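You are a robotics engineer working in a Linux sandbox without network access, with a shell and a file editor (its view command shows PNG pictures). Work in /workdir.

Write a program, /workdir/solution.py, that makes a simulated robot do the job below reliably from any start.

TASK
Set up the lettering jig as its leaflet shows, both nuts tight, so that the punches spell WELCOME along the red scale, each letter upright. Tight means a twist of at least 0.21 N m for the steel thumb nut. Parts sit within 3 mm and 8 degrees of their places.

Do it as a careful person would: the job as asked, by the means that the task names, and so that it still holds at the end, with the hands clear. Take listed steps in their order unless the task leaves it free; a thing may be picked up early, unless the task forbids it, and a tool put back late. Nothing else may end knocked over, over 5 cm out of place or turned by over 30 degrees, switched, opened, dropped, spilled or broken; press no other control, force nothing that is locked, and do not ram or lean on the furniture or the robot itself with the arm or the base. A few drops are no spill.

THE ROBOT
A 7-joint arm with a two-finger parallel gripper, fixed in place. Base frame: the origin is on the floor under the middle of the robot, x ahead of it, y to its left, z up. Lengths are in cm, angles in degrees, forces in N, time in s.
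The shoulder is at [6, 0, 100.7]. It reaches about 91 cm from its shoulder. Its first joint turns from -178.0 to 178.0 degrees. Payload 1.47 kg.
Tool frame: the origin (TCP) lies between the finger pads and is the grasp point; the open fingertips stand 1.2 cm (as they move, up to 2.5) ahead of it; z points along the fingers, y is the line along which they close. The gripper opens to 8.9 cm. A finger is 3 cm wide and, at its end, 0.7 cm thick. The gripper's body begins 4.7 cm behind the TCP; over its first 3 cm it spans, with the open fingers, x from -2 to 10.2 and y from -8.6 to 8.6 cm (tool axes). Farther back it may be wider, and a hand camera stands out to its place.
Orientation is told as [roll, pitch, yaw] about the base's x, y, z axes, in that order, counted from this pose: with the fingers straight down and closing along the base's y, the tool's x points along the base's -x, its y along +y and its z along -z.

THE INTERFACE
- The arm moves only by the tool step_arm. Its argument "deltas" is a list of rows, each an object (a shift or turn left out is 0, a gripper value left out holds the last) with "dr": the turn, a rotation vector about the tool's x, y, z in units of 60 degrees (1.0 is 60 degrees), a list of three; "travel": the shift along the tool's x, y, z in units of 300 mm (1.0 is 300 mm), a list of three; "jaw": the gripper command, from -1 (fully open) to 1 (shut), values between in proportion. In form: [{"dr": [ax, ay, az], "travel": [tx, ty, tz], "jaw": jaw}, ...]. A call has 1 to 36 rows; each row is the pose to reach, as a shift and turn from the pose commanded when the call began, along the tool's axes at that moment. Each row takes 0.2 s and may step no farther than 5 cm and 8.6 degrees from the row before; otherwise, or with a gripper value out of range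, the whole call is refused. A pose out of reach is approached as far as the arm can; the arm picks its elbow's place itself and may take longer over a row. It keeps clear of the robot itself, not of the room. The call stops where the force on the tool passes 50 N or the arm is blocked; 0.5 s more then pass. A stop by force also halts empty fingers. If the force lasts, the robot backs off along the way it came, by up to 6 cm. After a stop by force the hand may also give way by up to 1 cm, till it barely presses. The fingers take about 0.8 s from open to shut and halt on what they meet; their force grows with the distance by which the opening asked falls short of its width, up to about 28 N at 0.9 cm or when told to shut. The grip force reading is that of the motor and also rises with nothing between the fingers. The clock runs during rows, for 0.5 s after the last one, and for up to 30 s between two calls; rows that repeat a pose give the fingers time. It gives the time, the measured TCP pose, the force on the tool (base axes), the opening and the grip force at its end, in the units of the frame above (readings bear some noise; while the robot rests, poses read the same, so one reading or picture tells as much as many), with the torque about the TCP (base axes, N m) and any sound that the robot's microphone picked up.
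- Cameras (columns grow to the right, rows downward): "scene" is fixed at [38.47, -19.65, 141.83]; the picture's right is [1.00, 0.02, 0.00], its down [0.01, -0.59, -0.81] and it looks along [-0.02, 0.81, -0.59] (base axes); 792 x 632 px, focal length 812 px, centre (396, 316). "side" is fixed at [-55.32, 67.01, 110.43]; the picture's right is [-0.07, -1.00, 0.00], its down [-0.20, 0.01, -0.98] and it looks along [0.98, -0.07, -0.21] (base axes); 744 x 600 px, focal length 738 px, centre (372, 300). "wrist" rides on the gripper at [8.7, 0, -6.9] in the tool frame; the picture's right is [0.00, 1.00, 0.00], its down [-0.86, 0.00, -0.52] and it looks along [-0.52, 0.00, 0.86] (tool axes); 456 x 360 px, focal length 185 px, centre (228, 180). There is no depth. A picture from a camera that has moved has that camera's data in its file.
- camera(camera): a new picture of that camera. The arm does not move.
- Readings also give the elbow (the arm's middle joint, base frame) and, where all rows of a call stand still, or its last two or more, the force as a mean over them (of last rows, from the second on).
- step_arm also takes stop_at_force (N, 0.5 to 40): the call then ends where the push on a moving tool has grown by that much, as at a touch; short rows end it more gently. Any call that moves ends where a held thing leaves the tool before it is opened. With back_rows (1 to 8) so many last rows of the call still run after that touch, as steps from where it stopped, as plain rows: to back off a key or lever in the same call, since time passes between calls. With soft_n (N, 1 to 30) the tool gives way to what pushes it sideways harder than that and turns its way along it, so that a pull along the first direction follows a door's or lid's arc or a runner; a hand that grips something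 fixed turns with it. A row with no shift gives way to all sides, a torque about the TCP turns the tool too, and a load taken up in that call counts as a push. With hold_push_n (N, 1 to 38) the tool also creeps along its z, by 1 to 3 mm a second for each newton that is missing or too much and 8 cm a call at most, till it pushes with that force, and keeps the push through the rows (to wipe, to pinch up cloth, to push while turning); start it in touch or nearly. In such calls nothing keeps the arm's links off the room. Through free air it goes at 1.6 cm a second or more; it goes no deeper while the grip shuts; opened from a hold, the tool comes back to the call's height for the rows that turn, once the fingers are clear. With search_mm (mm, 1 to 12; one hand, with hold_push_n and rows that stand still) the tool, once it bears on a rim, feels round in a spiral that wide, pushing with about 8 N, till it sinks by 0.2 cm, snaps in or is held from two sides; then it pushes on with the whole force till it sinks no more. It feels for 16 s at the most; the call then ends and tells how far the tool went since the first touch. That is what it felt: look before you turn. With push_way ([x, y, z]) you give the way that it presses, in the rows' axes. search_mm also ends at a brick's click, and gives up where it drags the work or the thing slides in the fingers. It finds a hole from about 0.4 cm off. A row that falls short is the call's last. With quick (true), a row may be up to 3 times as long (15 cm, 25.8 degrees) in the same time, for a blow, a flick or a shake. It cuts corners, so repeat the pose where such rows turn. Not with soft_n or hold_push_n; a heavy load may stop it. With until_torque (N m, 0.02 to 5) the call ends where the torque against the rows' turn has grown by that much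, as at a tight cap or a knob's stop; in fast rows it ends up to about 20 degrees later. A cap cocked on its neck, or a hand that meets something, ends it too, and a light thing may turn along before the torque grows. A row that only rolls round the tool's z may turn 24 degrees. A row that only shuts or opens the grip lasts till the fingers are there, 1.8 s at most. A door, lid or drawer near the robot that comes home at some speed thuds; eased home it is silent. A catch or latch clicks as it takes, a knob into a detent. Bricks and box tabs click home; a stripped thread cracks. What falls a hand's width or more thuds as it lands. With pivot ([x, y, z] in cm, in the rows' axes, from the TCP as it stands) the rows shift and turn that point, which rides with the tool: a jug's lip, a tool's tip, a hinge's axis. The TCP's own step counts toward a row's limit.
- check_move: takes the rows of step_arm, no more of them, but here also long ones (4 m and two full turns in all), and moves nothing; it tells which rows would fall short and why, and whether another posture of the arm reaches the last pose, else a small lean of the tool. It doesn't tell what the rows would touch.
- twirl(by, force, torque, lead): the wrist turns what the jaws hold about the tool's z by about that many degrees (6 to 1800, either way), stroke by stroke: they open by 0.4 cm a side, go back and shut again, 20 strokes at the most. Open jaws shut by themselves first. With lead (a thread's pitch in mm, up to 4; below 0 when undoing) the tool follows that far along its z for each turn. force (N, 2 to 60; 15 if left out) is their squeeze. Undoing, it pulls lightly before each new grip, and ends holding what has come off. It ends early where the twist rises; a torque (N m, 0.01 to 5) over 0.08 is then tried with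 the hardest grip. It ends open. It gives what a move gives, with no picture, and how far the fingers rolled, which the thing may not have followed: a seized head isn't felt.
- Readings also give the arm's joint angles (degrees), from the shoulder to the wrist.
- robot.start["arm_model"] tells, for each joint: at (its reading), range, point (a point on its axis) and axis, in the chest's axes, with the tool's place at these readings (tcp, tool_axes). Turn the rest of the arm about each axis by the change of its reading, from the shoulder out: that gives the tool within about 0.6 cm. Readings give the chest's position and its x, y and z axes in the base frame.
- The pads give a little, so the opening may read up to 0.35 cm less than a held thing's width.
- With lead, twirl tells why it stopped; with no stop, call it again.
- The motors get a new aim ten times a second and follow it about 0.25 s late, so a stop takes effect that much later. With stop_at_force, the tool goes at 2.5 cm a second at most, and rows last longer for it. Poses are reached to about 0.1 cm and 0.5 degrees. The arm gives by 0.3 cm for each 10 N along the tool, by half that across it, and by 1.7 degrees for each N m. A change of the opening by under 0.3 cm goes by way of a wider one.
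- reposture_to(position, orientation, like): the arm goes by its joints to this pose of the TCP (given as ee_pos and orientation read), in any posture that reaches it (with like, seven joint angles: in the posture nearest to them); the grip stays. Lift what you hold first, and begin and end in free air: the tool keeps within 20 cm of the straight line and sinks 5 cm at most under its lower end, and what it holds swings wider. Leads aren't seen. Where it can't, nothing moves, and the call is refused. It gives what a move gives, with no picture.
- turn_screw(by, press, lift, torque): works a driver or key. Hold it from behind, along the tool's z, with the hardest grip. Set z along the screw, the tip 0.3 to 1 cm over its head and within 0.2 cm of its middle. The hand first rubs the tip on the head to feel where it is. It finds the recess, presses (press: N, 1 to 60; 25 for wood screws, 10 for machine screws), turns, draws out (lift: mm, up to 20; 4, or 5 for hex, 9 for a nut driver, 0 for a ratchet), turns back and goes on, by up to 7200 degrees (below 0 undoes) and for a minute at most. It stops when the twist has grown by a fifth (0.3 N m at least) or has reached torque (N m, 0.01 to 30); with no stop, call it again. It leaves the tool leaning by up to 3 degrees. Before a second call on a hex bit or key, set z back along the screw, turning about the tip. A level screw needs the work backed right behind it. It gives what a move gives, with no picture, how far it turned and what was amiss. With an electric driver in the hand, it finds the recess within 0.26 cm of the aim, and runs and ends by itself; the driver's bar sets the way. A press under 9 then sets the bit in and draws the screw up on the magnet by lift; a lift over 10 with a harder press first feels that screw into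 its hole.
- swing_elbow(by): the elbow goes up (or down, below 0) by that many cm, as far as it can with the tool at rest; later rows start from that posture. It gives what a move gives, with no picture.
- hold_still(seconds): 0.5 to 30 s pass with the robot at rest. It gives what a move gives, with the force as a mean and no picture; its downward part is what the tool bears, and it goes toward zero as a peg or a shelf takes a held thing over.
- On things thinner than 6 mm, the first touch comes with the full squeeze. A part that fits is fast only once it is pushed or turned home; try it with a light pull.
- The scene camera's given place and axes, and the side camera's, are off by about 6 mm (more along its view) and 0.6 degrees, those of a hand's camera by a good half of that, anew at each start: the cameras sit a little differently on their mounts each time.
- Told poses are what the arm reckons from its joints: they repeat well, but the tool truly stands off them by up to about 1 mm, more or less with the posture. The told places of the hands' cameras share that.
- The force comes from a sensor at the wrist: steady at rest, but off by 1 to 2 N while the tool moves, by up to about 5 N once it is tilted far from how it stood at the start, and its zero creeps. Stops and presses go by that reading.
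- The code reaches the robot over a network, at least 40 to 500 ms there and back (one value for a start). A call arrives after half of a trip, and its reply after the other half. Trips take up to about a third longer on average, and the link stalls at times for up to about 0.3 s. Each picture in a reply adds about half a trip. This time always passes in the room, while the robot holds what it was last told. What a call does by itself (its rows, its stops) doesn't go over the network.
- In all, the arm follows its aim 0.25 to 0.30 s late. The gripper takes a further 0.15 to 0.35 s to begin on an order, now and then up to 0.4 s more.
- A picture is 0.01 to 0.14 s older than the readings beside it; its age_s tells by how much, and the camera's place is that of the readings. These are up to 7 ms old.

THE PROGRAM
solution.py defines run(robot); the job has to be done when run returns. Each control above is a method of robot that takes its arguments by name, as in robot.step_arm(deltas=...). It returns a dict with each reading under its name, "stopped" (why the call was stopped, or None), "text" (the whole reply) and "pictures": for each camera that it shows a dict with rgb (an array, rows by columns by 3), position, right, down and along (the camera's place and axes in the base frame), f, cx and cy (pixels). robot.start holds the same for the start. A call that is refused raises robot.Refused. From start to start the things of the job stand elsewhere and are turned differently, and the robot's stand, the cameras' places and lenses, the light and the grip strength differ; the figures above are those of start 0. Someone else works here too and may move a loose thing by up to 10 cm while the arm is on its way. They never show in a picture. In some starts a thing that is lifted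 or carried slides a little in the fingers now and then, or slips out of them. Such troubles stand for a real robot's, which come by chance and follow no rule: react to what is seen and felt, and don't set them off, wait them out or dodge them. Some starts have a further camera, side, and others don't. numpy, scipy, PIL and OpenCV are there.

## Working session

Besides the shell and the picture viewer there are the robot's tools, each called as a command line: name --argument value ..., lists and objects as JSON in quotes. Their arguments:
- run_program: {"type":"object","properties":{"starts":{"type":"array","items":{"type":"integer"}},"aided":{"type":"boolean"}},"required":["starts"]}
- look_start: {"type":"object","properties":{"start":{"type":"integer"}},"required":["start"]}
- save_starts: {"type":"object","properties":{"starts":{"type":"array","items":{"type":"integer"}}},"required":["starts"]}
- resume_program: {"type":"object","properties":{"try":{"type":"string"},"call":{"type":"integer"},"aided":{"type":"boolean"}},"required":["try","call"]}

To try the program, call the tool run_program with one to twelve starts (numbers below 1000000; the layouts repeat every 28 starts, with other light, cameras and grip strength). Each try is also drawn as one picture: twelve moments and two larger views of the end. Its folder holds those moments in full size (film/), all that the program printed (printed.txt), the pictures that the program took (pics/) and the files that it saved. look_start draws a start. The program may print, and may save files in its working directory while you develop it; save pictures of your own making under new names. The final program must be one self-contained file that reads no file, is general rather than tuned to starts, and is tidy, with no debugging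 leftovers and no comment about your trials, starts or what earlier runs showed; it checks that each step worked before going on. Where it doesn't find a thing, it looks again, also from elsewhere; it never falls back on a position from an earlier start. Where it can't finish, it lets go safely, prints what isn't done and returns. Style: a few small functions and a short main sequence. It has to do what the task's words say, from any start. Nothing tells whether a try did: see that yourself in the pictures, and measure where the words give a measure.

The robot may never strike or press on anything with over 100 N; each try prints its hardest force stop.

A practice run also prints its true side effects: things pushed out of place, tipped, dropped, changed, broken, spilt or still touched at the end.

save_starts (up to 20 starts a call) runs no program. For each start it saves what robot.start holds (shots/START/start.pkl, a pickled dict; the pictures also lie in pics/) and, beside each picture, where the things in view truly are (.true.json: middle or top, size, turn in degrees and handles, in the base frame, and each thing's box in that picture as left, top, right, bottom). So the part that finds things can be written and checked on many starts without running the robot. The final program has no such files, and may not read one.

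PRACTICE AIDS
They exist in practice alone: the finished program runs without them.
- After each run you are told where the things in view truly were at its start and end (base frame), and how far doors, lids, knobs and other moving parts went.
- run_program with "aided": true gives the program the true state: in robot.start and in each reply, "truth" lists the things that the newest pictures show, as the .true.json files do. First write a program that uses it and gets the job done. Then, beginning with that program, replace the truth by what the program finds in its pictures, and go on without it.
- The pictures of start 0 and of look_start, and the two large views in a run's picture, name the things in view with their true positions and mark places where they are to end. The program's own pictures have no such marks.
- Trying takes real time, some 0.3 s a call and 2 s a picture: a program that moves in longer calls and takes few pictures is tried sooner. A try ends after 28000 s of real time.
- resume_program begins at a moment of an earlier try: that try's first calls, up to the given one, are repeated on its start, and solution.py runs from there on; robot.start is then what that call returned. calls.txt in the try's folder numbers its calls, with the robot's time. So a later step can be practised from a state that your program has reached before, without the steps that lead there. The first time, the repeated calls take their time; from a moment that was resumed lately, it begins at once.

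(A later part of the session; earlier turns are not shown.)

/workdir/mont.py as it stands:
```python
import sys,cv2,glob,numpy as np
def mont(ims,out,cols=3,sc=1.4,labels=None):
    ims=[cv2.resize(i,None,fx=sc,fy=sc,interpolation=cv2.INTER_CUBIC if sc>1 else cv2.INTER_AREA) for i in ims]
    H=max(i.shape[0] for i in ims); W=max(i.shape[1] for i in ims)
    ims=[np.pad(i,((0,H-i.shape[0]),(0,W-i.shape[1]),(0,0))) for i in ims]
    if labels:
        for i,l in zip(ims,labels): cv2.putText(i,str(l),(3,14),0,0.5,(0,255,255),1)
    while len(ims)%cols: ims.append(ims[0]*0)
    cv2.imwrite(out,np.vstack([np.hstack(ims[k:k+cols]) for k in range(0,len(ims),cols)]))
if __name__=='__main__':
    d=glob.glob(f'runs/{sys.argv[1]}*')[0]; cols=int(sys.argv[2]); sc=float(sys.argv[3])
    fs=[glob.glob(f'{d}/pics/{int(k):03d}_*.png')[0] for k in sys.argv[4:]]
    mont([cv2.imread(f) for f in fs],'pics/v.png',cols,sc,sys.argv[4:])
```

```bash
cd /workdir; cat src/2_arm.py src/3_fit.py; cat dev.py lib.py; nproc; free -g
```

```text
# ---------------------------------------------------------------- the arm

class Arm:
    """Moves the tool to poses and keeps the latest readings."""

    def __init__(self, robot):
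        self.robot = robot
        self.offset = np.zeros(3)
        self.lens_error = np.eye(4)
        self.read(robot.start)

    def read(self, reply, aim=None):
        """Takes in a reply; aim is the pose that the call has left commanded, where that is known."""
        axes = Rotation.from_euler("xyz", reply["orientation"], degrees=True).as_matrix()
        self.tool = make_pose(axes, reply["ee_pos"] + self.offset) @ FINGERS_DOWN
        self.gap, self.joints = reply["finger_gap"], reply["joint angles"]
        self.force, self.torque = np.array(reply["ft_force"]), np.array(reply["torque"])
        self.stopped, self.text = reply["stopped"], reply["text"]
        self.aim = self.tool if aim is None or self.stopped else blend(aim, self.tool, 0.4)

    def look(self):
        """A picture of the wrist camera, whose told place also sharpens the tool's reading."""
        view = View(self.robot.camera(camera="wrist")["pictures"]["wrist"], self)
        self.offset += 0.3 * (view.tool[:3, 3] - self.tool[:3, 3])
        self.tool = view.tool
        return view

    def follow(self, poses, gap=None, **options):
        """Runs through the poses, a row each."""
        for first in range(0, len(poses), 36):
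            steps = [inv(self.aim) @ pose for pose in poses[first:first + 36]]
            rows = [{"travel": (step[:3, 3] / 30).tolist(), "dr": (turn_of(step) / 60).tolist()} for step in steps]
            if gap is not None:
                rows[0]["jaw"] = float(np.clip(1 - 2 * gap / WIDEST, -1, 1))
            self.read(self.robot.step_arm(deltas=rows, **options), self.aim @ steps[-1])
            if self.stopped:
                return False
        return True

    def move(self, *targets, pace=4.0, gap=None, **options):
        """Goes straight from target to target; tells whether it got through without a stop."""
        poses = [self.aim]
        for target in targets:
            step = inv(poses[-1]) @ target
            count = int(max(norm(step[:3, 3]) / pace, norm(turn_of(step)) / 7.5)) + 1
            poses += [blend(poses[-1], target, k / count) for k in range(1, count + 1)]
        return self.follow(poses[1:], gap, **options)

    def feel(self, target, force, pace=0.25):
        """Goes toward the target till it meets this force; tells whether it met any."""
        return not self.move(target, pace=pace, stop_at_force=force)

    def set_gap(self, gap):
        self.follow([self.aim] * 2, gap)

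    def repose(self, tool):
        """Goes to a pose in free air with the elbow up and the wrist well inside its range."""
        way = tool[:3, 3] - SHOULDER
        like = [bearing(way), 25, 0, 85, 0, 70, -wrist_turn(tool)]
        angles = Rotation.from_matrix((tool @ inv(FINGERS_DOWN))[:3, :3]).as_euler("xyz", degrees=True)
        self.read(self.robot.reposture_to(position=(tool[:3, 3] - self.offset).tolist(),
                                          orientation=angles.tolist(), like=[float(a) for a in like]))


# ---------------------------------------------------------------- fitting shapes to pictures

LEVEL = (1, 1, 0.02, 0.02, 0.02, 5)
LOOSE = (1, 1, 1, 20, 20, 20)


class View:
    """A picture of the wrist camera with the pose that it was taken from."""

    def __init__(self, picture, arm):
        self.told = make_pose(np.column_stack([picture[k] for k in ("right", "down", "along")]), picture["position"])
        self.told[:3, :3] = Rotation.from_matrix(self.told[:3, :3]).as_matrix()
        self.tool, self.hand, self.arm = self.told @ inv(LENS), hand_solids(arm.gap)[[0, *range(3, 11)]], arm
        self.focal, self.centre = picture["f"], np.array([picture["cx"], picture["cy"]]) - 0.5
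        self.image = cv2.GaussianBlur(np.sqrt(picture["rgb"].astype(np.float32) * 255), (0, 0), 0.6)

    @property
    def camera(self):
        return self.told @ self.arm.lens_error

    def pixels(self, points):
        local = mapped(inv(self.camera), points)
        return self.focal * local[..., :2] / np.maximum(local[..., 2:], 0.1) + self.centre

    def colours(self, pixels):
        maps = np.atleast_3d(pixels.T).T.astype(np.float32) if pixels.ndim == 2 else pixels.astype(np.float32)
        return cv2.remap(self.image, maps, None, cv2.INTER_CUBIC).reshape(*pixels.shape[:-1], 3)

    def shows(self, points, others=()):
        """Which points lie in the picture and behind neither the hand nor one of the bodies."""
        eye = self.camera[:3, 3]
        seen = (np.abs(self.pixels(points) - self.centre) < self.centre - 4).all(1)
        seen &= ~hidden(points, eye, self.tool, self.hand, 0.06)
        for body in others:
            seen &= ~hidden(points, eye, body.pose, body.shape.solids)
        return seen


def visible_edges(view, body, others):
    """The points and tangents, in the body's frame, of the edges that the view shows clearly."""
    eye = mapped(inv(body.pose), view.camera[:3, 3])
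    edges = body.shape.edges_from(eye)
    rays = eye - edges[:, :3]
    widths = np.einsum("nfi,ni->nf", edges[:, 6:].reshape(-1, 2, 3), rays) * view.focal / (rays ** 2).sum(1)[:, None]
    edges = edges[(widths.max(1) > 0) & ((widths.min(1) <= 0) | (widths.min(1) > 3))]
    edges = edges[view.shows(mapped(body.pose, edges[:, :3]), [b for b in others if b is not body])]
    return edges[:, :3], edges[:, 3:6]


def match_edges(view, pose, points, tangents, radius):
    """For each edge sample: the picture's normal, where along it the nearest edge lies, and its strength."""
    at = view.pixels(mapped(pose, points))
    along = view.pixels(mapped(pose, points + 0.01 * tangents)) - at
    along /= norm(along, axis=1, keepdims=True) + 1e-9
    across = along[:, ::-1] * (-1, 1)
    steps = np.arange(-radius - 1, radius + 1.01, 0.5)
    profile = sum(view.colours((at + k * along)[:, None] + steps[:, None] * across[:, None]) for k in (-1, 0, 1)) / 3
    slope = norm(profile[:, 2:] - profile[:, :-2], axis=2)
    left, middle, right = slope[:, :-2], slope[:, 1:-1], slope[:, 2:]
    peaks = middle * (middle > left) * (middle >= right)
    best = np.arange(len(at)), np.argmax(peaks * np.exp(-(steps[2:-2] / radius) ** 2), axis=1)
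    fine = 0.25 * (left - right)[best] / np.minimum((left - 2 * middle + right)[best], -1e-6)
    return across, (across * at).sum(1) + steps[2:-2][best[1]] + np.clip(fine, -0.25, 0.25), peaks[best]


def edge_misfit(view, pose, points, across, found):
    """The misfit in pixels, and its slopes by a shift and turn of the body and of the camera."""
    relative = inv(view.camera) @ pose
    local = mapped(relative, points)
    flat = local[:, :2] / local[:, 2:]
    pull = view.focal / local[:, 2:] * np.column_stack([across, -(across * flat).sum(1)])
    on_body = pull @ relative[:3, :3]
    misfit = (across * (view.focal * flat + view.centre)).sum(1) - found
    return (misfit, np.hstack([on_body, np.radians(np.cross(points, on_body))]),
            -np.hstack([pull, np.radians(np.cross(local, pull))]))


def fit(bodies, views, freedom, others=(), radii=(7, 5, 3, 2), lens=None):
    """Moves the bodies, and with lens also the camera's mount, till their edges lie on those in the views.

    freedom and lens tell how far each shift and turn is expected to be off. The result is, for each body,
    the share of its visible edges that the pictures confirm.
    """
    arm = views[0].arm
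    starts = [body.pose for body in bodies] + [arm.lens_error]
    spread = np.concatenate([np.broadcast_to(freedom, (len(bodies), 6)).ravel(), lens or np.full(6, 1e-6)])
    change = np.zeros((len(starts), 6))
    for radius in radii:
        matches = []
        for (k, body), view in itertools.product(enumerate(bodies), views):
            points, tangents = visible_edges(view, body, others)
            if len(points):
                matches.append((k, view, points, *match_edges(view, body.pose, points, tangents, radius)))
        for _ in range(3):
            normal, gradient = np.diag(spread ** -2.0), change.ravel() / spread ** 2
            confirmed = np.zeros((len(bodies), 2))
            for k, view, points, across, found, strength in matches:
                misfit, by_body, by_lens = edge_misfit(view, bodies[k].pose, points, across, found)
                slopes = np.zeros((len(points), len(spread)))
                slopes[:, 6 * k:6 * k + 6], slopes[:, -6:] = by_body, by_lens
                weight = np.clip(strength / 20 - 0.15, 0, 1) / (1 + (4 * misfit / radius) ** 2)
                normal += slopes.T @ (weight[:, None] * slopes)
                gradient += slopes.T @ (weight * misfit)
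                confirmed[k] += ((strength > 6) & (np.abs(misfit) < 0.9)).sum(), len(points)
            change -= np.linalg.solve(normal, gradient).reshape(-1, 6)
            poses = [start @ shift(*c[:3]) @ turn(*c[3:]) for start, c in zip(starts, change)]
            for body, pose in zip(bodies, poses):
                body.pose = pose
            if lens:
                arm.lens_error = poses[-1]
    return confirmed[:, 0] / np.maximum(confirmed[:, 1], 20)


# ---- development helpers
import pickle, time
np.set_printoptions(precision=2, suppress=True, linewidth=160)
def draw(view, bodies, name=None, others=(), sc=2):
    im = cv2.resize(np.clip(view.image ** 2 / 255, 0, 255).astype(np.uint8)[..., ::-1], None, fx=sc, fy=sc, interpolation=cv2.INTER_CUBIC)
    for b in bodies:
        P, _ = visible_edges(view, b, others)
        for p in view.pixels(mapped(b.pose, P)):
            cv2.circle(im, tuple(((p + .5) * sc - .5).round().astype(int).tolist()), 1, (0, 255, 0), -1)
    if name: cv2.imwrite(name, im)
    return im
def six(T): return np.r_[T[:3, 3], turn_of(T)].round(2)
import glob, json, os
exec(''.join(open(f).read() for f in sorted(glob.glob('/workdir/src/*.py'))) + open('/workdir/dev.py').read())
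from mont import mont
class FakeArm:
    def __init__(s, lens=np.eye(4), gap=8.88): s.lens_error=lens; s.gap=gap
def picture(path):
    j=json.load(open(path.replace('.png','.json'))); j['rgb']=cv2.imread(path)[...,::-1]; return j
2
               total        used        free      shared  buff/cache   available
Mem:               3           0           3           0           0           3
Swap:              0           0           0
```

```bash
cd /workdir; cat body.py; cat body_insert.py; cat tab.py; cat mont.py
```

```text
def run(robot):
    a=Arm(robot); log=[]; T=[]
    def shot(tag):
        r=robot.camera(camera='wrist'); log.append((tag,r['pictures']['wrist'],a.gap)); T.extend(r['truth'])
    c=robot.start['pictures']['scene']; p,d=np.array(c['position']),np.array(c['along']); hit=p+d*(75-p[2])/d[2]
    way=hit-SHOULDER; 
    for k,b in enumerate((-12,12)):
        t=mapped(level_pose((6,0,75),bearing(way)+b),(68,0,0)); V=viewpoint(t,44,0,22)
        (a.move if k else a.repose)(V); shot('over')
    get=lambda n:[t for t in T if t['name']==n][0]
    pl=get('blank door plate'); B=level_pose((*pl['centre'][:2],75),pl['yaw'])@shift(8,6.6,0); A=mapped(B,(-35.5,4.5,1))
    for tag,t,dist,side,lean in [('anvil',A,23,70,0),('anvil',A,22,0,25),('anvil',A,23,-70,0)]+[('board',mapped(B,(u,v,0)),24,s,l) for u,v,s,l in ((-11,-5,0,20),(-11,9,-50,0),(12,9,50,0),(12,-5,0,20))]:
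        V=viewpoint(t,dist,side,lean); a.move(V); shot(tag)
    pickle.dump((log,T),open('log.pkl','wb'))
def short(t): return ' | '.join(l for l in t.split('\n') if not l.startswith(('t:','ee_pos','orientation','joint','elbow','chest')))
def run(robot):
    a=Arm(robot)
    A=Body(ANVIL,level_pose((21.245,57.343,74.9),-45.08)); B=Body(BOARD,level_pose((43.149,29.025,74.4),-45.05))
    P=Body(PLATE,level_pose((32.8,30.024,75.95),-45.05)); G=Body(BAR,level_pose((30.673,24.78,74.8),-43.55))
    S=[Body(SPACER,B.pose@shift(10.2,-3,1.1)),Body(SPACER,B.pose@shift(-6.6,-.3,1.1))]
    a.lens_error=shift(.039,-.184,.678)@turn(-.112,-.081,.264)
    n=[0]
    def snap(v,bs,others=()):
        n[0]+=1; draw(v,bs,'a%d.png'%n[0],others)
    def go(T,**k):
        hi=lambda T: shift(z=max(0,89-T[2,3]))@T
        a.move(hi(a.aim),hi(T),T,**k)
    def pick(b,grip,gap,free):
        go(shift(z=3)@b.pose@grip,gap=gap); v=a.look(); print(b.shape.name,fit([b],[v],free),six(b.pose)); snap(v,[b])
        print(a.feel(b.pose@grip,4,pace=1)); a.set_gap(0); a.look(); H=inv(a.tool)@b.pose; print('gap',a.gap,a.force)
        a.move(shift(z=4)@a.aim,pace=1.5); return H
    def put(b,H,W,free,others):
        top=shift(z=A.pose[2,3]+STUD_TOP+b.shape.half[2]-W[2,3])@W
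        go(shift(z=.8)@top@inv(H))
        if a.stopped or a.gap<1:
            print('lost',a.stopped); a.move(shift(z=5)@a.aim,gap=4); a.move(shift(z=10)@a.aim); r=robot.camera(camera='wrist'); a.move(shift(z=-10)@a.aim)
            T=[t for t in r['truth'] if b.shape.name in t['name'] and t['centre'][2]<76.5]; print(T)
            t=min(T,key=lambda t:norm((t['centre']-a.tool[:3,3])[:2])); b.pose=level_pose(t['centre'],heading(b.pose)); return False
        v=a.look(); b.pose=a.tool@H
        print('held',fit([b],[v],free),six(inv(a.tool@H)@b.pose)); H=inv(a.tool)@b.pose; snap(v,[b,A],others+[b])
        a.move(shift(z=.3)@top@inv(H)); a.look(); print('off',six(inv(top)@a.tool@H))
        for k in range(4):
            print('feel',a.feel(shift(z=-.3-(inv(W)@a.tool@H)[2,3])@a.aim,4),six(inv(W)@a.tool@H),a.force,a.torque)
            if b.shape is NUT: return True
            if (inv(W)@a.tool@H)[2,3]<.3: break
            a.read(robot.step_arm(deltas=[{}]*3,hold_push_n=6,search_mm=2.5)); print(short(a.text),six(inv(W)@a.tool@H))
            if (inv(W)@a.tool@H)[2,3]<.3: break
        a.set_gap(a.gap+1); a.move(shift(z=6)@a.aim); b.pose=W
        v=a.look(); print('after',fit([b],[v],LOOSE),six(inv(W)@b.pose)); snap(v,[b,A],others+[b]); b.pose=W; return True
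    a.repose(hand_pose((35,40,100),-45))
    H=pick(P,shift(0,0,-.25)@turn(x=180)@shift(0,0,-tip_length(3.6)),4.8,LEVEL)
    put(P,H,A.pose@shift(0,0,1.05),(.5,.3,.3,3,3,3),[])
    for s,x in zip(S,STUDS):
        s.pose=level_pose(s.place,45)
        while not put(s,pick(s,shift(0,0,-.5)@turn(x=180)@shift(0,0,-tip_length(2.2)),3.6,(1,1,.02,.02,.02,.02)),A.pose@shift(x,0,1.9)@turn(z=90),(.3,.1,.05,1,1,.01),[P]): pass
    H=pick(G,shift(0,0,-.6)@turn(x=180)@shift(0,0,-tip_length(3.2)),4.0,LEVEL)
    put(G,H,A.pose@shift(0,0,3.4),(.5,.3,.3,3,3,3),[P])
    N=Body(NUT,level_pose((40.3,17.0,74.8),45))
    go(hand_pose(N.place+(0,0,7),45),gap=4.5); v1=a.look(); go(hand_pose(N.place+(0,0,7),-45)); v2=a.look()
    print('nut',fit([N],[v1,v2],LOOSE),six(N.pose),tilt(N.pose)); snap(v1,[N]); snap(v2,[N])
    H=pick(N,shift(0,0,-.3)@turn(x=180)@shift(0,0,-tip_length(2.7)),4.2,(.1,.1,.1,1,1,.02))
    put(N,H,A.pose@shift(9.4,0,4.8)@turn(z=90),(.15,.1,.15,1,5,.01),[P,G])
import pickle,json,numpy as np,glob
def things(i):
    out=[]
    for c in ['scene','wrist','side']:
        try: t=json.load(open(f'/workdir/shots/{i}/pics/000_{c}.true.json'))['things']
        except: continue
        for x in t:
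            if not any(o['name']==x['name'] and np.allclose(o['centre'],x['centre'],atol=.3) for o in out): out.append(x)
    return out
if __name__=='__main__':
  for i in range(28):
    T=things(i)
    if i+28<40:
        for x in things(i+28):
            if not any(o['name']==x['name'] and np.allclose(o['centre'],x['centre'],atol=.5) for o in T): T.append(x)
    p=[x for x in T if x['name']=='blank door plate'][0]
    P=[x for x in T if 'punch' in x['name'] and 'letter' in x['name']]
    g=[x for x in P if 'green' in x['name']][0]; b=[x for x in P if 'blue' in x['name']][0]
    u=np.array(b['centre'][:2])-g['centre'][:2]; u/=np.linalg.norm(u); v=np.array([-u[1],u[0]])
    yaw=np.degrees(np.arctan2(u[1],u[0]))
    o=np.array(g['centre'][:2])+u*13.2-v*7
    bb=[x for x in T if x['name']=='punch board']
    print(i,'o',o.round(1),'yaw %.1f'%yaw, [(x['centre'],x['yaw']) for x in bb])
    s=''
    for x in sorted(T,key=lambda x:x['name']):
        if 'letter' in x['name'] and i>0: continue
        d=np.array(x['centre'][:2])-o
        s+='%s(%.1f,%.1f,%.1f y%d t%d) '%(x['name'].split()[-1][:5] if 'letter' not in x['name'] else x['name'][:6],d@u,d@v,x['centre'][2]-74,(x.get('yaw',yaw)-yaw+180)%360-180,x.get('tilt',-1))
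    print('    ',s)
import sys,cv2,glob,numpy as np
def mont(ims,out,cols=3,sc=1.4,labels=None):
    ims=[cv2.resize(i,None,fx=sc,fy=sc,interpolation=cv2.INTER_CUBIC if sc>1 else cv2.INTER_AREA) for i in ims]
    H=max(i.shape[0] for i in ims); W=max(i.shape[1] for i in ims)
    ims=[np.pad(i,((0,H-i.shape[0]),(0,W-i.shape[1]),(0,0))) for i in ims]
    if labels:
        for i,l in zip(ims,labels): cv2.putText(i,str(l),(3,14),0,0.5,(0,255,255),1)
    while len(ims)%cols: ims.append(ims[0]*0)
    cv2.imwrite(out,np.vstack([np.hstack(ims[k:k+cols]) for k in range(0,len(ims),cols)]))
if __name__=='__main__':
    d=glob.glob(f'runs/{sys.argv[1]}*')[0]; cols=int(sys.argv[2]); sc=float(sys.argv[3])
    fs=[glob.glob(f'{d}/pics/{int(k):03d}_*.png')[0] for k in sys.argv[4:]]
    mont([cv2.imread(f) for f in fs],'pics/v.png',cols,sc,sys.argv[4:])
```

```bash
cd /workdir; cat > logs.py <<'EOF'
from lib import *
def logs():
    out={}
    for f in sorted(glob.glob('/workdir/runs/02[0-2]_start*/log.pkl')):
        out[int(f.split('start')[1].split('/')[0])]=f
    return out
def load(s):
    return pickle.load(open(logs()[s],'rb'))
EOF
python3 -c "
from logs import *
log,T=load(31)
mont([p['rgb'][...,::-1].copy() for t,p,g in log],'pics/v.png',3,1.3,[t for t,p,g in log])
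print(log[0][1].keys())
"; python3 tab.py | head -70
```

```text
dict_keys(['position', 'right', 'down', 'along', 'f', 'cx', 'cy', 'age_s', 'rgb'])
0 o [47.5 47.2] yaw -43.9 [([47.5, 47.2, 75.5], -44.0)]
     space(11.7,-10.3,1.1 y-17 t32) space(13.4,0.1,1.5 y-177 t0) plate(-8.0,-6.6,1.9 y0 t0) bar(-2.3,-1.3,2.6 y-5 t0) blue l(17.5,7.0,4.4 y0 t0) green (-13.2,7.0,4.4 y0 t0) anvil(-35.7,4.2,3.3 y-1 t0) orange(13.2,7.0,4.4 y0 t0) pink l(8.7,7.0,4.4 y0 t0) board(-0.0,-0.0,1.5 y0 t0) purple(4.3,7.0,4.4 y0 t0) red le(-8.9,7.0,4.4 y0 t0) red le(-4.4,7.0,4.4 y0 t0) nut(11.8,-6.0,1.4 y0 t0) nut(-7.1,-12.9,0.6 y89 t0) white (-17.7,7.0,4.4 y0 t0) yellow(-0.0,7.0,4.4 y0 t0) 
1 o [53.5 26. ] yaw -45.3 [([53.6, 26.0, 75.5], -45.0)]
     space(-2.2,12.1,1.2 y72 t35) space(-10.5,-12.3,0.7 y124 t0) plate(-8.0,-6.6,1.9 y0 t0) bar(-7.9,-0.0,2.6 y0 t0) anvil(-35.0,4.1,3.3 y0 t0) board(0.1,0.1,1.5 y0 t0) nut(16.7,1.3,1.4 y-46 t0) nut(17.6,-10.0,1.1 y136 t43) 
2 o [41.1 40.7] yaw -44.6 [([41.1, 40.7, 75.5], -45.0)]
     chalk(11.6,17.6,0.7 y0 t-1) space(4.3,-13.9,0.7 y-67 t0) space(12.6,-7.0,1.5 y74 t0) plate(-8.0,-6.5,1.9 y0 t0) bar(-2.8,-0.1,2.6 y161 t5) board(0.0,-0.0,1.5 y0 t0) nut(14.3,-1.4,1.4 y-91 t0) nut(-18.9,-12.8,0.6 y-108 t0) 
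3 o [54.8 34. ] yaw -44.7 [([54.9, 34.0, 75.5], -45.0)]
     space(3.4,2.6,1.5 y145 t0) space(7.1,-2.1,1.5 y71 t0) plate(-7.9,-6.6,1.9 y0 t0) bar(-11.1,-10.8,1.3 y0 t17) board(0.1,0.0,1.5 y0 t0) nut(-4.0,2.5,1.4 y-1 t0) nut(17.5,-9.2,1.4 y-14 t0) 
4 o [50.2 36.1] yaw -45.0 [([50.2, 36.1, 75.5], -45.0)]
     space(7.1,-6.5,1.5 y-157 t0) space(18.5,0.1,1.5 y0 t0) plate(-8.0,-6.6,1.9 y0 t0) bar(-8.0,-0.1,2.6 y0 t0) anvil(-35.5,4.5,3.3 y0 t0) board(0.0,-0.0,1.5 y0 t0) nut(7.2,3.6,1.4 y2 t0) nut(12.8,-10.2,1.1 y119 t45) 
5 o [43.1 29. ] yaw -45.0 [([43.1, 29.0, 75.5], -45.0)]
     space(10.2,-3.0,1.5 y-126 t0) space(-6.6,-0.3,1.5 y-145 t0) plate(-8.0,-6.6,1.9 y0 t0) bar(-5.7,-11.8,0.8 y2 t0) anvil(-35.5,4.5,3.3 y0 t0) leafl(-36.0,24.0,13.9 y0 t0) board(0.0,-0.0,1.5 y0 t0) nut(-10.7,11.8,0.7 y-5 t6) nut(6.5,-10.5,0.8 y-66 t13) 
6 o [47.9 42.3] yaw -44.7 [([48.0, 42.3, 75.5], -45.0)]
     chalk(12.8,16.7,0.7 y0 t-1) space(6.1,-10.2,1.1 y-10 t33) space(18.5,0.1,1.5 y0 t0) plate(-8.0,-6.6,1.9 y0 t0) bar(-8.0,0.0,2.6 y0 t0) board(0.1,0.0,1.5 y0 t0) nut(6.4,-1.7,1.4 y59 t0) nut(12.8,-13.6,0.6 y-117 t0) 
7 o [53.9 40.3] yaw -45.1 [([53.9, 40.2, 75.5], -45.0)]
     space(6.6,-4.7,1.5 y169 t0) space(11.4,-3.0,1.5 y-154 t0) plate(-7.9,-6.6,1.9 y0 t0) bar(-12.5,-10.9,1.2 y-179 t17) anvil(-35.1,3.8,3.3 y0 t0) board(0.1,-0.0,1.5 y0 t0) nut(7.5,-13.3,0.6 y-112 t0) nut(17.2,2.1,1.4 y38 t0) 
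8 o [50.2 29. ] yaw -45.0 [([50.2, 29.0, 75.5], -45.0)]
     space(18.2,-4.7,1.5 y-134 t0) space(2.9,-11.2,0.7 y-178 t0) plate(-8.0,-6.6,1.9 y0 t0) bar(-8.0,-0.0,2.6 y0 t0) anvil(-35.5,4.5,3.3 y0 t0) leafl(-36.0,24.0,13.9 y0 t0) board(0.0,-0.0,1.5 y0 t0) nut(-7.8,10.5,1.0 y-3 t32) nut(14.0,-12.4,0.6 y-85 t0) 
9 o [ 67.7 -14.9] yaw -92.6 [([67.7, -14.9, 75.5], -93.0)]
     space(17.3,3.3,1.5 y127 t0) space(6.2,-5.3,1.5 y96 t0) plate(-8.0,-6.7,1.9 y0 t0) bar(-8.0,-0.1,2.6 y0 t0) board(0.0,-0.0,1.5 y0 t0) nut(11.5,2.2,1.4 y44 t0) nut(14.2,-6.2,1.4 y-105 t0) 
10 o [50.2 36.1] yaw -45.0 [([50.2, 36.1, 75.5], -45.0)]
     space(10.3,-6.7,1.5 y-14 t0) space(3.3,11.9,0.7 y-29 t0) plate(-8.0,-6.6,1.9 y0 t0) bar(-1.9,-1.5,2.6 y1 t0) anvil(-35.5,4.5,3.3 y0 t0) board(0.0,-0.0,1.5 y0 t0) nut(-13.4,10.5,0.8 y170 t13) nut(4.2,-12.0,0.6 y92 t0) 
11 o [43.1 36.1] yaw -45.0 [([43.1, 36.1, 75.5], -45.0)]
     space(15.3,-6.1,1.5 y-11 t0) space(5.5,2.9,1.5 y166 t0) plate(-8.0,-6.6,1.9 y0 t0) bar(-7.9,-0.0,2.6 y0 t0) anvil(-35.5,4.5,3.3 y0 t0) board(0.0,-0.0,1.5 y0 t0) nut(-3.6,11.1,0.6 y53 t0) nut(10.3,-12.1,0.6 y-124 t0) 
12 o [41.7 36.5] yaw -43.6 [([41.7, 36.5, 75.5], -44.0)]
     space(3.3,13.6,0.7 y-15 t0) space(13.4,-8.2,1.5 y117 t0) plate(-8.0,-6.6,1.9 y0 t0) bar(-8.1,0.0,2.6 y0 t0) board(-0.0,-0.1,1.5 y0 t0) nut(7.9,-6.8,1.4 y-177 t0) nut(18.2,-8.6,1.4 y128 t0) 
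13 o [47.5 40. ] yaw -38.7 []
     space(8.1,-7.8,1.5 y-138 t0) space(14.8,10.3,1.1 y-99 t32) plate(-7.9,-6.6,1.9 y0 t0) bar(-1.7,-3.2,2.6 y179 t0) nut(7.8,2.3,1.4 y19 t0) nut(14.8,-6.2,1.4 y47 t0) 
14 o [46.7 25.5] yaw -45.0 [([46.7, 25.5, 75.5], -45.0)]
     space(-10.3,12.2,1.1 y-103 t27) space(16.7,-11.9,0.7 y-143 t0) plate(-8.0,-6.6,1.9 y0 t0) bar(-10.4,-0.6,2.6 y171 t0) board(0.0,-0.0,1.5 y0 t0) nut(10.3,-11.9,0.6 y-64 t0) nut(8.3,-6.4,1.4 y67 t0) 
15 o [46.7 32.5] yaw -44.9 [([46.7, 32.5, 75.5], -45.0)]
     space(5.2,-1.6,1.5 y-166 t0) space(6.6,11.3,0.7 y104 t0) plate(-8.1,-6.7,1.9 y0 t0) bar(-3.1,3.4,2.1 y0 t21) anvil(-35.6,4.5,3.3 y0 t0) board(0.0,-0.0,1.5 y0 t0) nut(-3.7,10.9,0.6 y-69 t0) nut(14.6,-12.4,0.6 y3 t0) 
16 o [53.7 32.5] yaw -44.9 [([53.7, 32.5, 75.5], -45.0)]
     space(5.8,11.7,0.7 y44 t0) space(15.6,-1.5,1.5 y-165 t0) plate(-8.0,-6.6,1.9 y0 t0) bar(-8.0,0.1,2.6 y0 t0) board(0.0,-0.0,1.5 y0 t0) nut(-4.8,12.4,1.1 y-96 t40) nut(8.0,0.9,1.4 y-51 t0) 
17 o [50.2 29. ] yaw -45.0 [([50.2, 29.0, 75.5], -45.0)]
     space(-13.2,-11.0,0.7 y-85 t0) space(16.2,-7.8,1.5 y-24 t0) plate(-8.0,-6.6,1.9 y0 t0) bar(-8.0,-0.0,2.6 y0 t0) board(0.0,-0.0,1.5 y0 t0) nut(-3.9,11.9,0.7 y-128 t6) nut(6.6,-7.8,1.4 y141 t0) 
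18 o [53.8 41. ] yaw -45.8 [([53.8, 41.0, 75.5], -46.0)]
     space(15.8,-13.1,0.7 y119 t0) space(18.5,0.2,1.5 y0 t0) plate(-8.0,-6.6,1.9 y0 t0) bar(-8.0,-0.0,2.6 y0 t0) board(-0.0,0.0,1.5 y0 t0) nut(7.4,0.9,1.4 y63 t0) nut(17.6,-4.2,1.4 y-23 t0) 
19 o [50.2 43.1] yaw -44.9 []
     space(-10.4,11.7,0.7 y-54 t0) space(2.3,-13.4,0.7 y-83 t0) plate(-8.0,-6.6,1.9 y0 t0) bar(-0.1,-1.6,2.5 y-177 t5) nut(-12.5,-12.0,0.6 y15 t0) nut(-4.3,-12.3,0.6 y81 t0) 
20 o [43.6 38.2] yaw -42.0 [([43.6, 38.2, 75.5], -42.0)]
     space(5.6,-0.6,1.5 y72 t0) space(-1.6,-13.9,0.7 y-87 t0) plate(-8.0,-6.5,1.9 y0 t0) bar(-8.0,0.1,2.6 y0 t0) board(-0.0,0.0,1.5 y0 t0) nut(-12.8,-13.2,0.6 y-153 t0) nut(17.9,-8.9,1.4 y-114 t0) 
21 o [40.1 34.2] yaw -41.6 [([40.1, 34.2, 75.5], -42.0)]
     space(16.6,10.3,1.1 y95 t31) space(8.2,-0.2,1.5 y63 t0) plate(-8.1,-6.6,1.9 y0 t0) bar(-8.0,-0.0,2.6 y0 t0) board(-0.0,-0.0,1.5 y0 t0) nut(18.2,-3.7,1.4 y29 t0) nut(5.2,-13.8,0.6 y-18 t0) 
22 o [46.7 39.6] yaw -45.0 []
     space(7.5,-3.8,1.5 y124 t0) space(18.5,0.2,1.5 y0 t0) plate(-8.0,-6.6,1.9 y0 t0) bar(-7.3,3.1,2.2 y0 t24) anvil(-35.5,4.5,3.3 y0 t0) nut(11.0,-10.5,1.0 y-106 t29) nut(15.1,-5.7,1.4 y169 t0) 
23 o [49.3 28.1] yaw -44.3 []
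     space(10.0,-7.5,1.5 y118 t0) space(8.0,12.3,0.7 y179 t0) plate(-8.1,-6.6,1.9 y0 t0) bar(-8.0,0.0,2.6 y0 t0) anvil(-35.5,6.2,3.3 y0 t0) leafl(-35.8,25.6,13.9 y0 t0) nut(-6.1,13.2,0.9 y-179 t22) nut(3.3,13.6,0.6 y-9 t0) 
24 o [46.7 40.4] yaw -45.0 [([46.7, 40.4, 75.5], -45.0)]
     space(11.5,-10.3,1.1 y-64 t32) space(1.4,-12.4,0.7 y43 t0) plate(-8.0,-6.6,1.9 y0 t0) bar(-7.3,-3.0,2.6 y179 t0) anvil(-35.0,3.9,3.3 y0 t0) board(0.0,-0.0,1.5 y0 t0) nut(-2.7,3.3,1.4 y91 t0) nut(8.3,-1.5,1.4 y63 t0) 
25 o [47.8 40.2] yaw -45.7 [([47.8, 40.2, 75.5], -46.0)]
     space(12.0,-13.4,0.7 y-92 t0) space(6.3,-12.9,0.7 y148 t0) plate(-8.0,-6.6,1.9 y0 t0) bar(14.7,1.9,2.1 y-4 t18) anvil(-36.0,2.8,3.3 y0 t0) board(-0.0,0.0,1.5 y0 t0) nut(-0.8,-13.4,0.6 y50 t0) nut(0.9,1.1,1.4 y90 t0) 
26 o [44.4 30. ] yaw -44.9 [([44.5, 30.0, 75.5], -45.0)]
     space(12.2,-9.2,1.5 y-164 t0) space(-24.9,-7.3,0.7 y-39 t0) plate(-8.0,-6.6,1.9 y0 t0) bar(-7.9,-0.0,2.6 y0 t0) anvil(-35.7,3.0,3.3 y0 t0) board(0.1,0.0,1.5 y0 t0) nut(-7.6,-13.8,0.6 y-103 t0) nut(17.2,-10.0,1.2 y129 t45) 
27 o [46.7 32.5] yaw -44.9 [([46.7, 32.5, 75.5], -45.0)]
     space(9.6,-11.4,1.0 y8 t90) space(11.9,12.1,0.7 y145 t0) plate(-8.1,-6.7,1.9 y0 t0) bar(-8.1,-0.0,2.6 y0 t0) board(0.0,-0.0,1.5 y0 t0) nut(8.6,2.4,1.4 y-44 t0) nut(16.7,0.5,1.4 y140 t0) 
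```

View /workdir/pics/v.png

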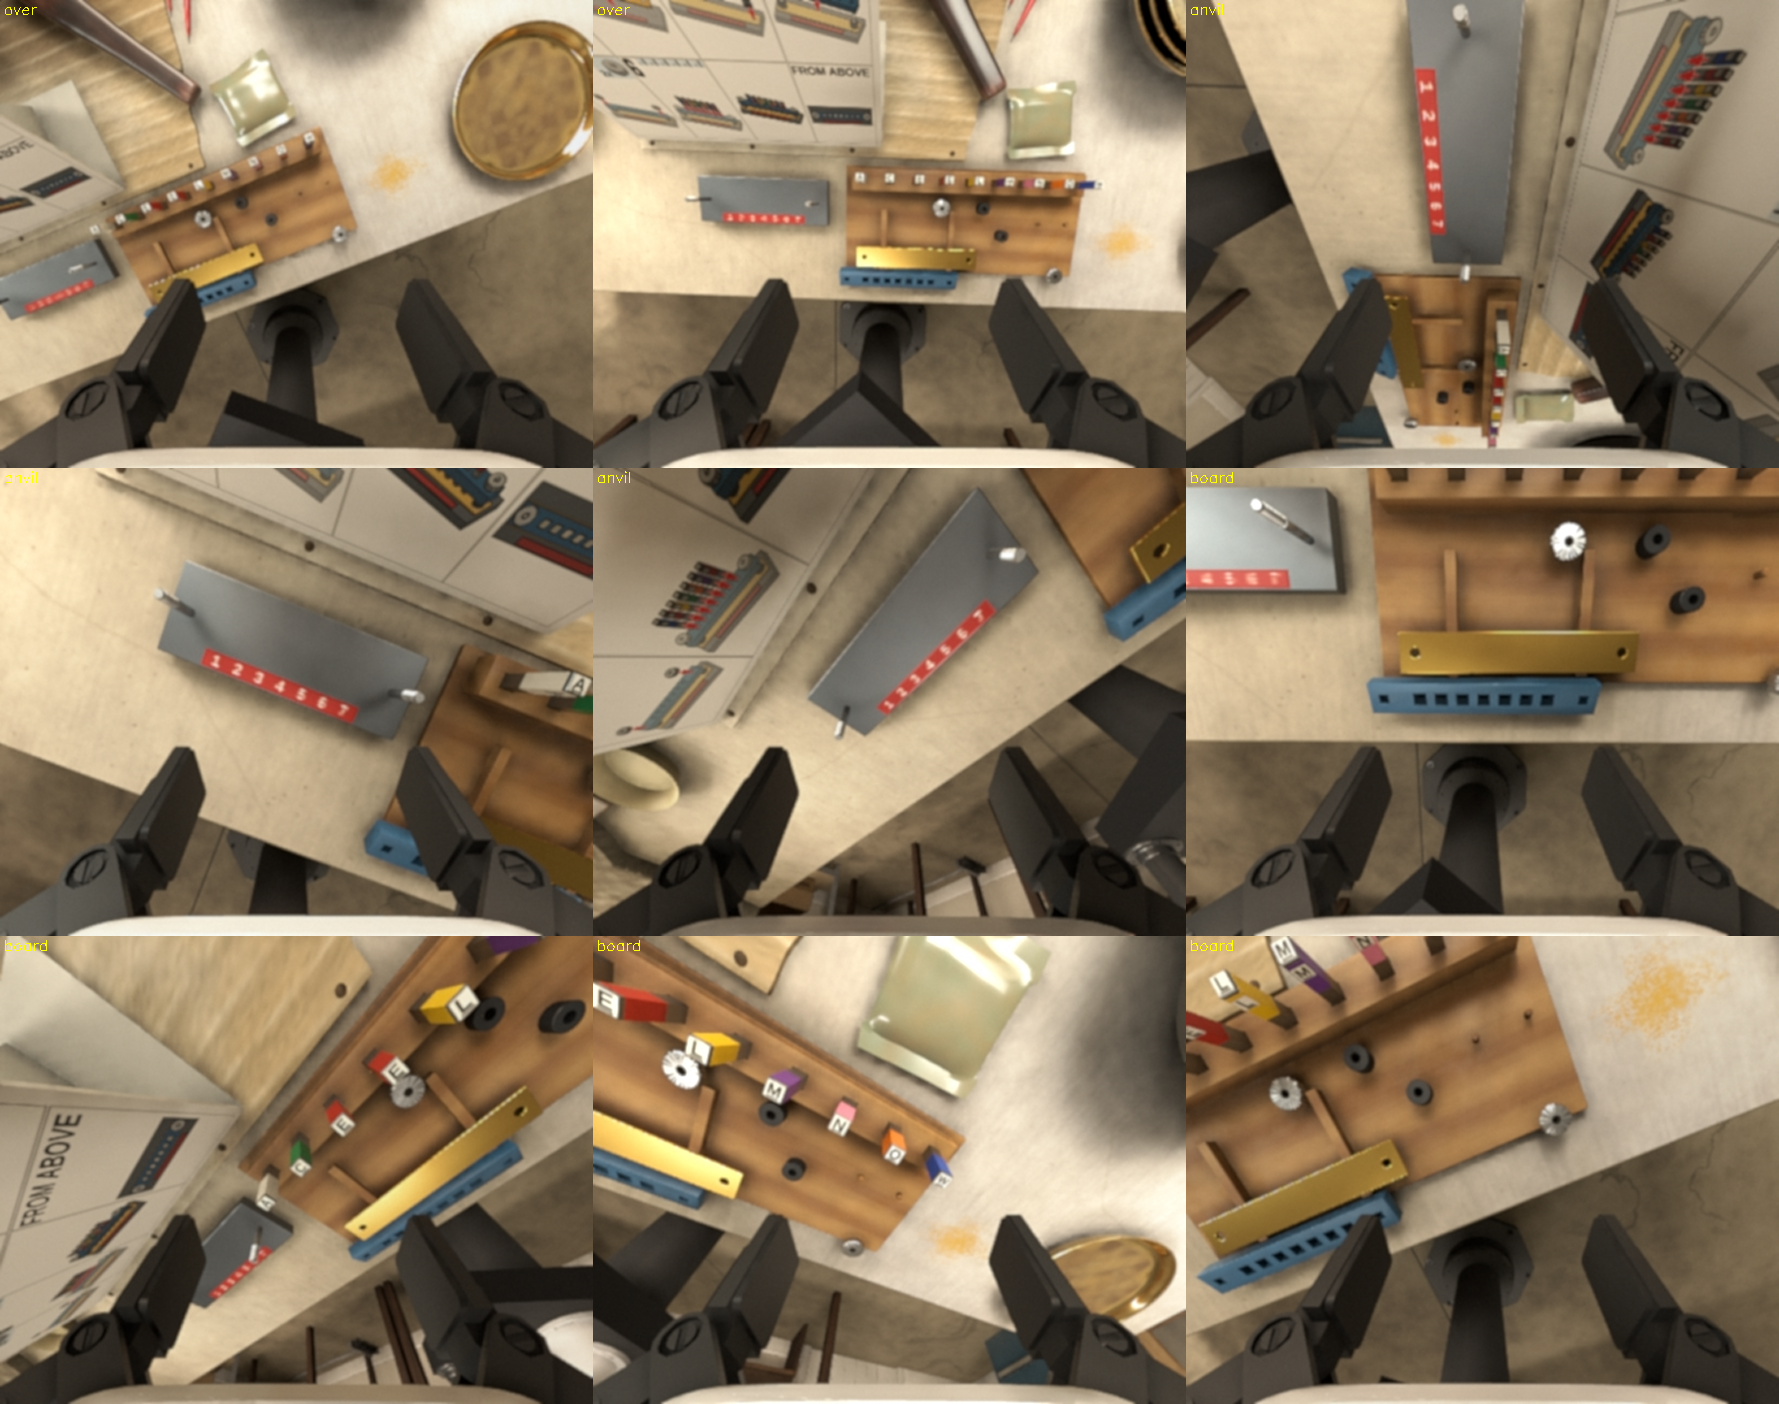

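```bash
cd /workdir; python3 -c "
from logs import *
ims=[];L=[]
for s in logs():
    log,T=load(s); ims.append(log[1][1]['rgb'][:260,:,::-1].copy()); L.append(s)
mont(ims,'pics/v.png',4,1.0,L)
"
```

```text
(no output)
```

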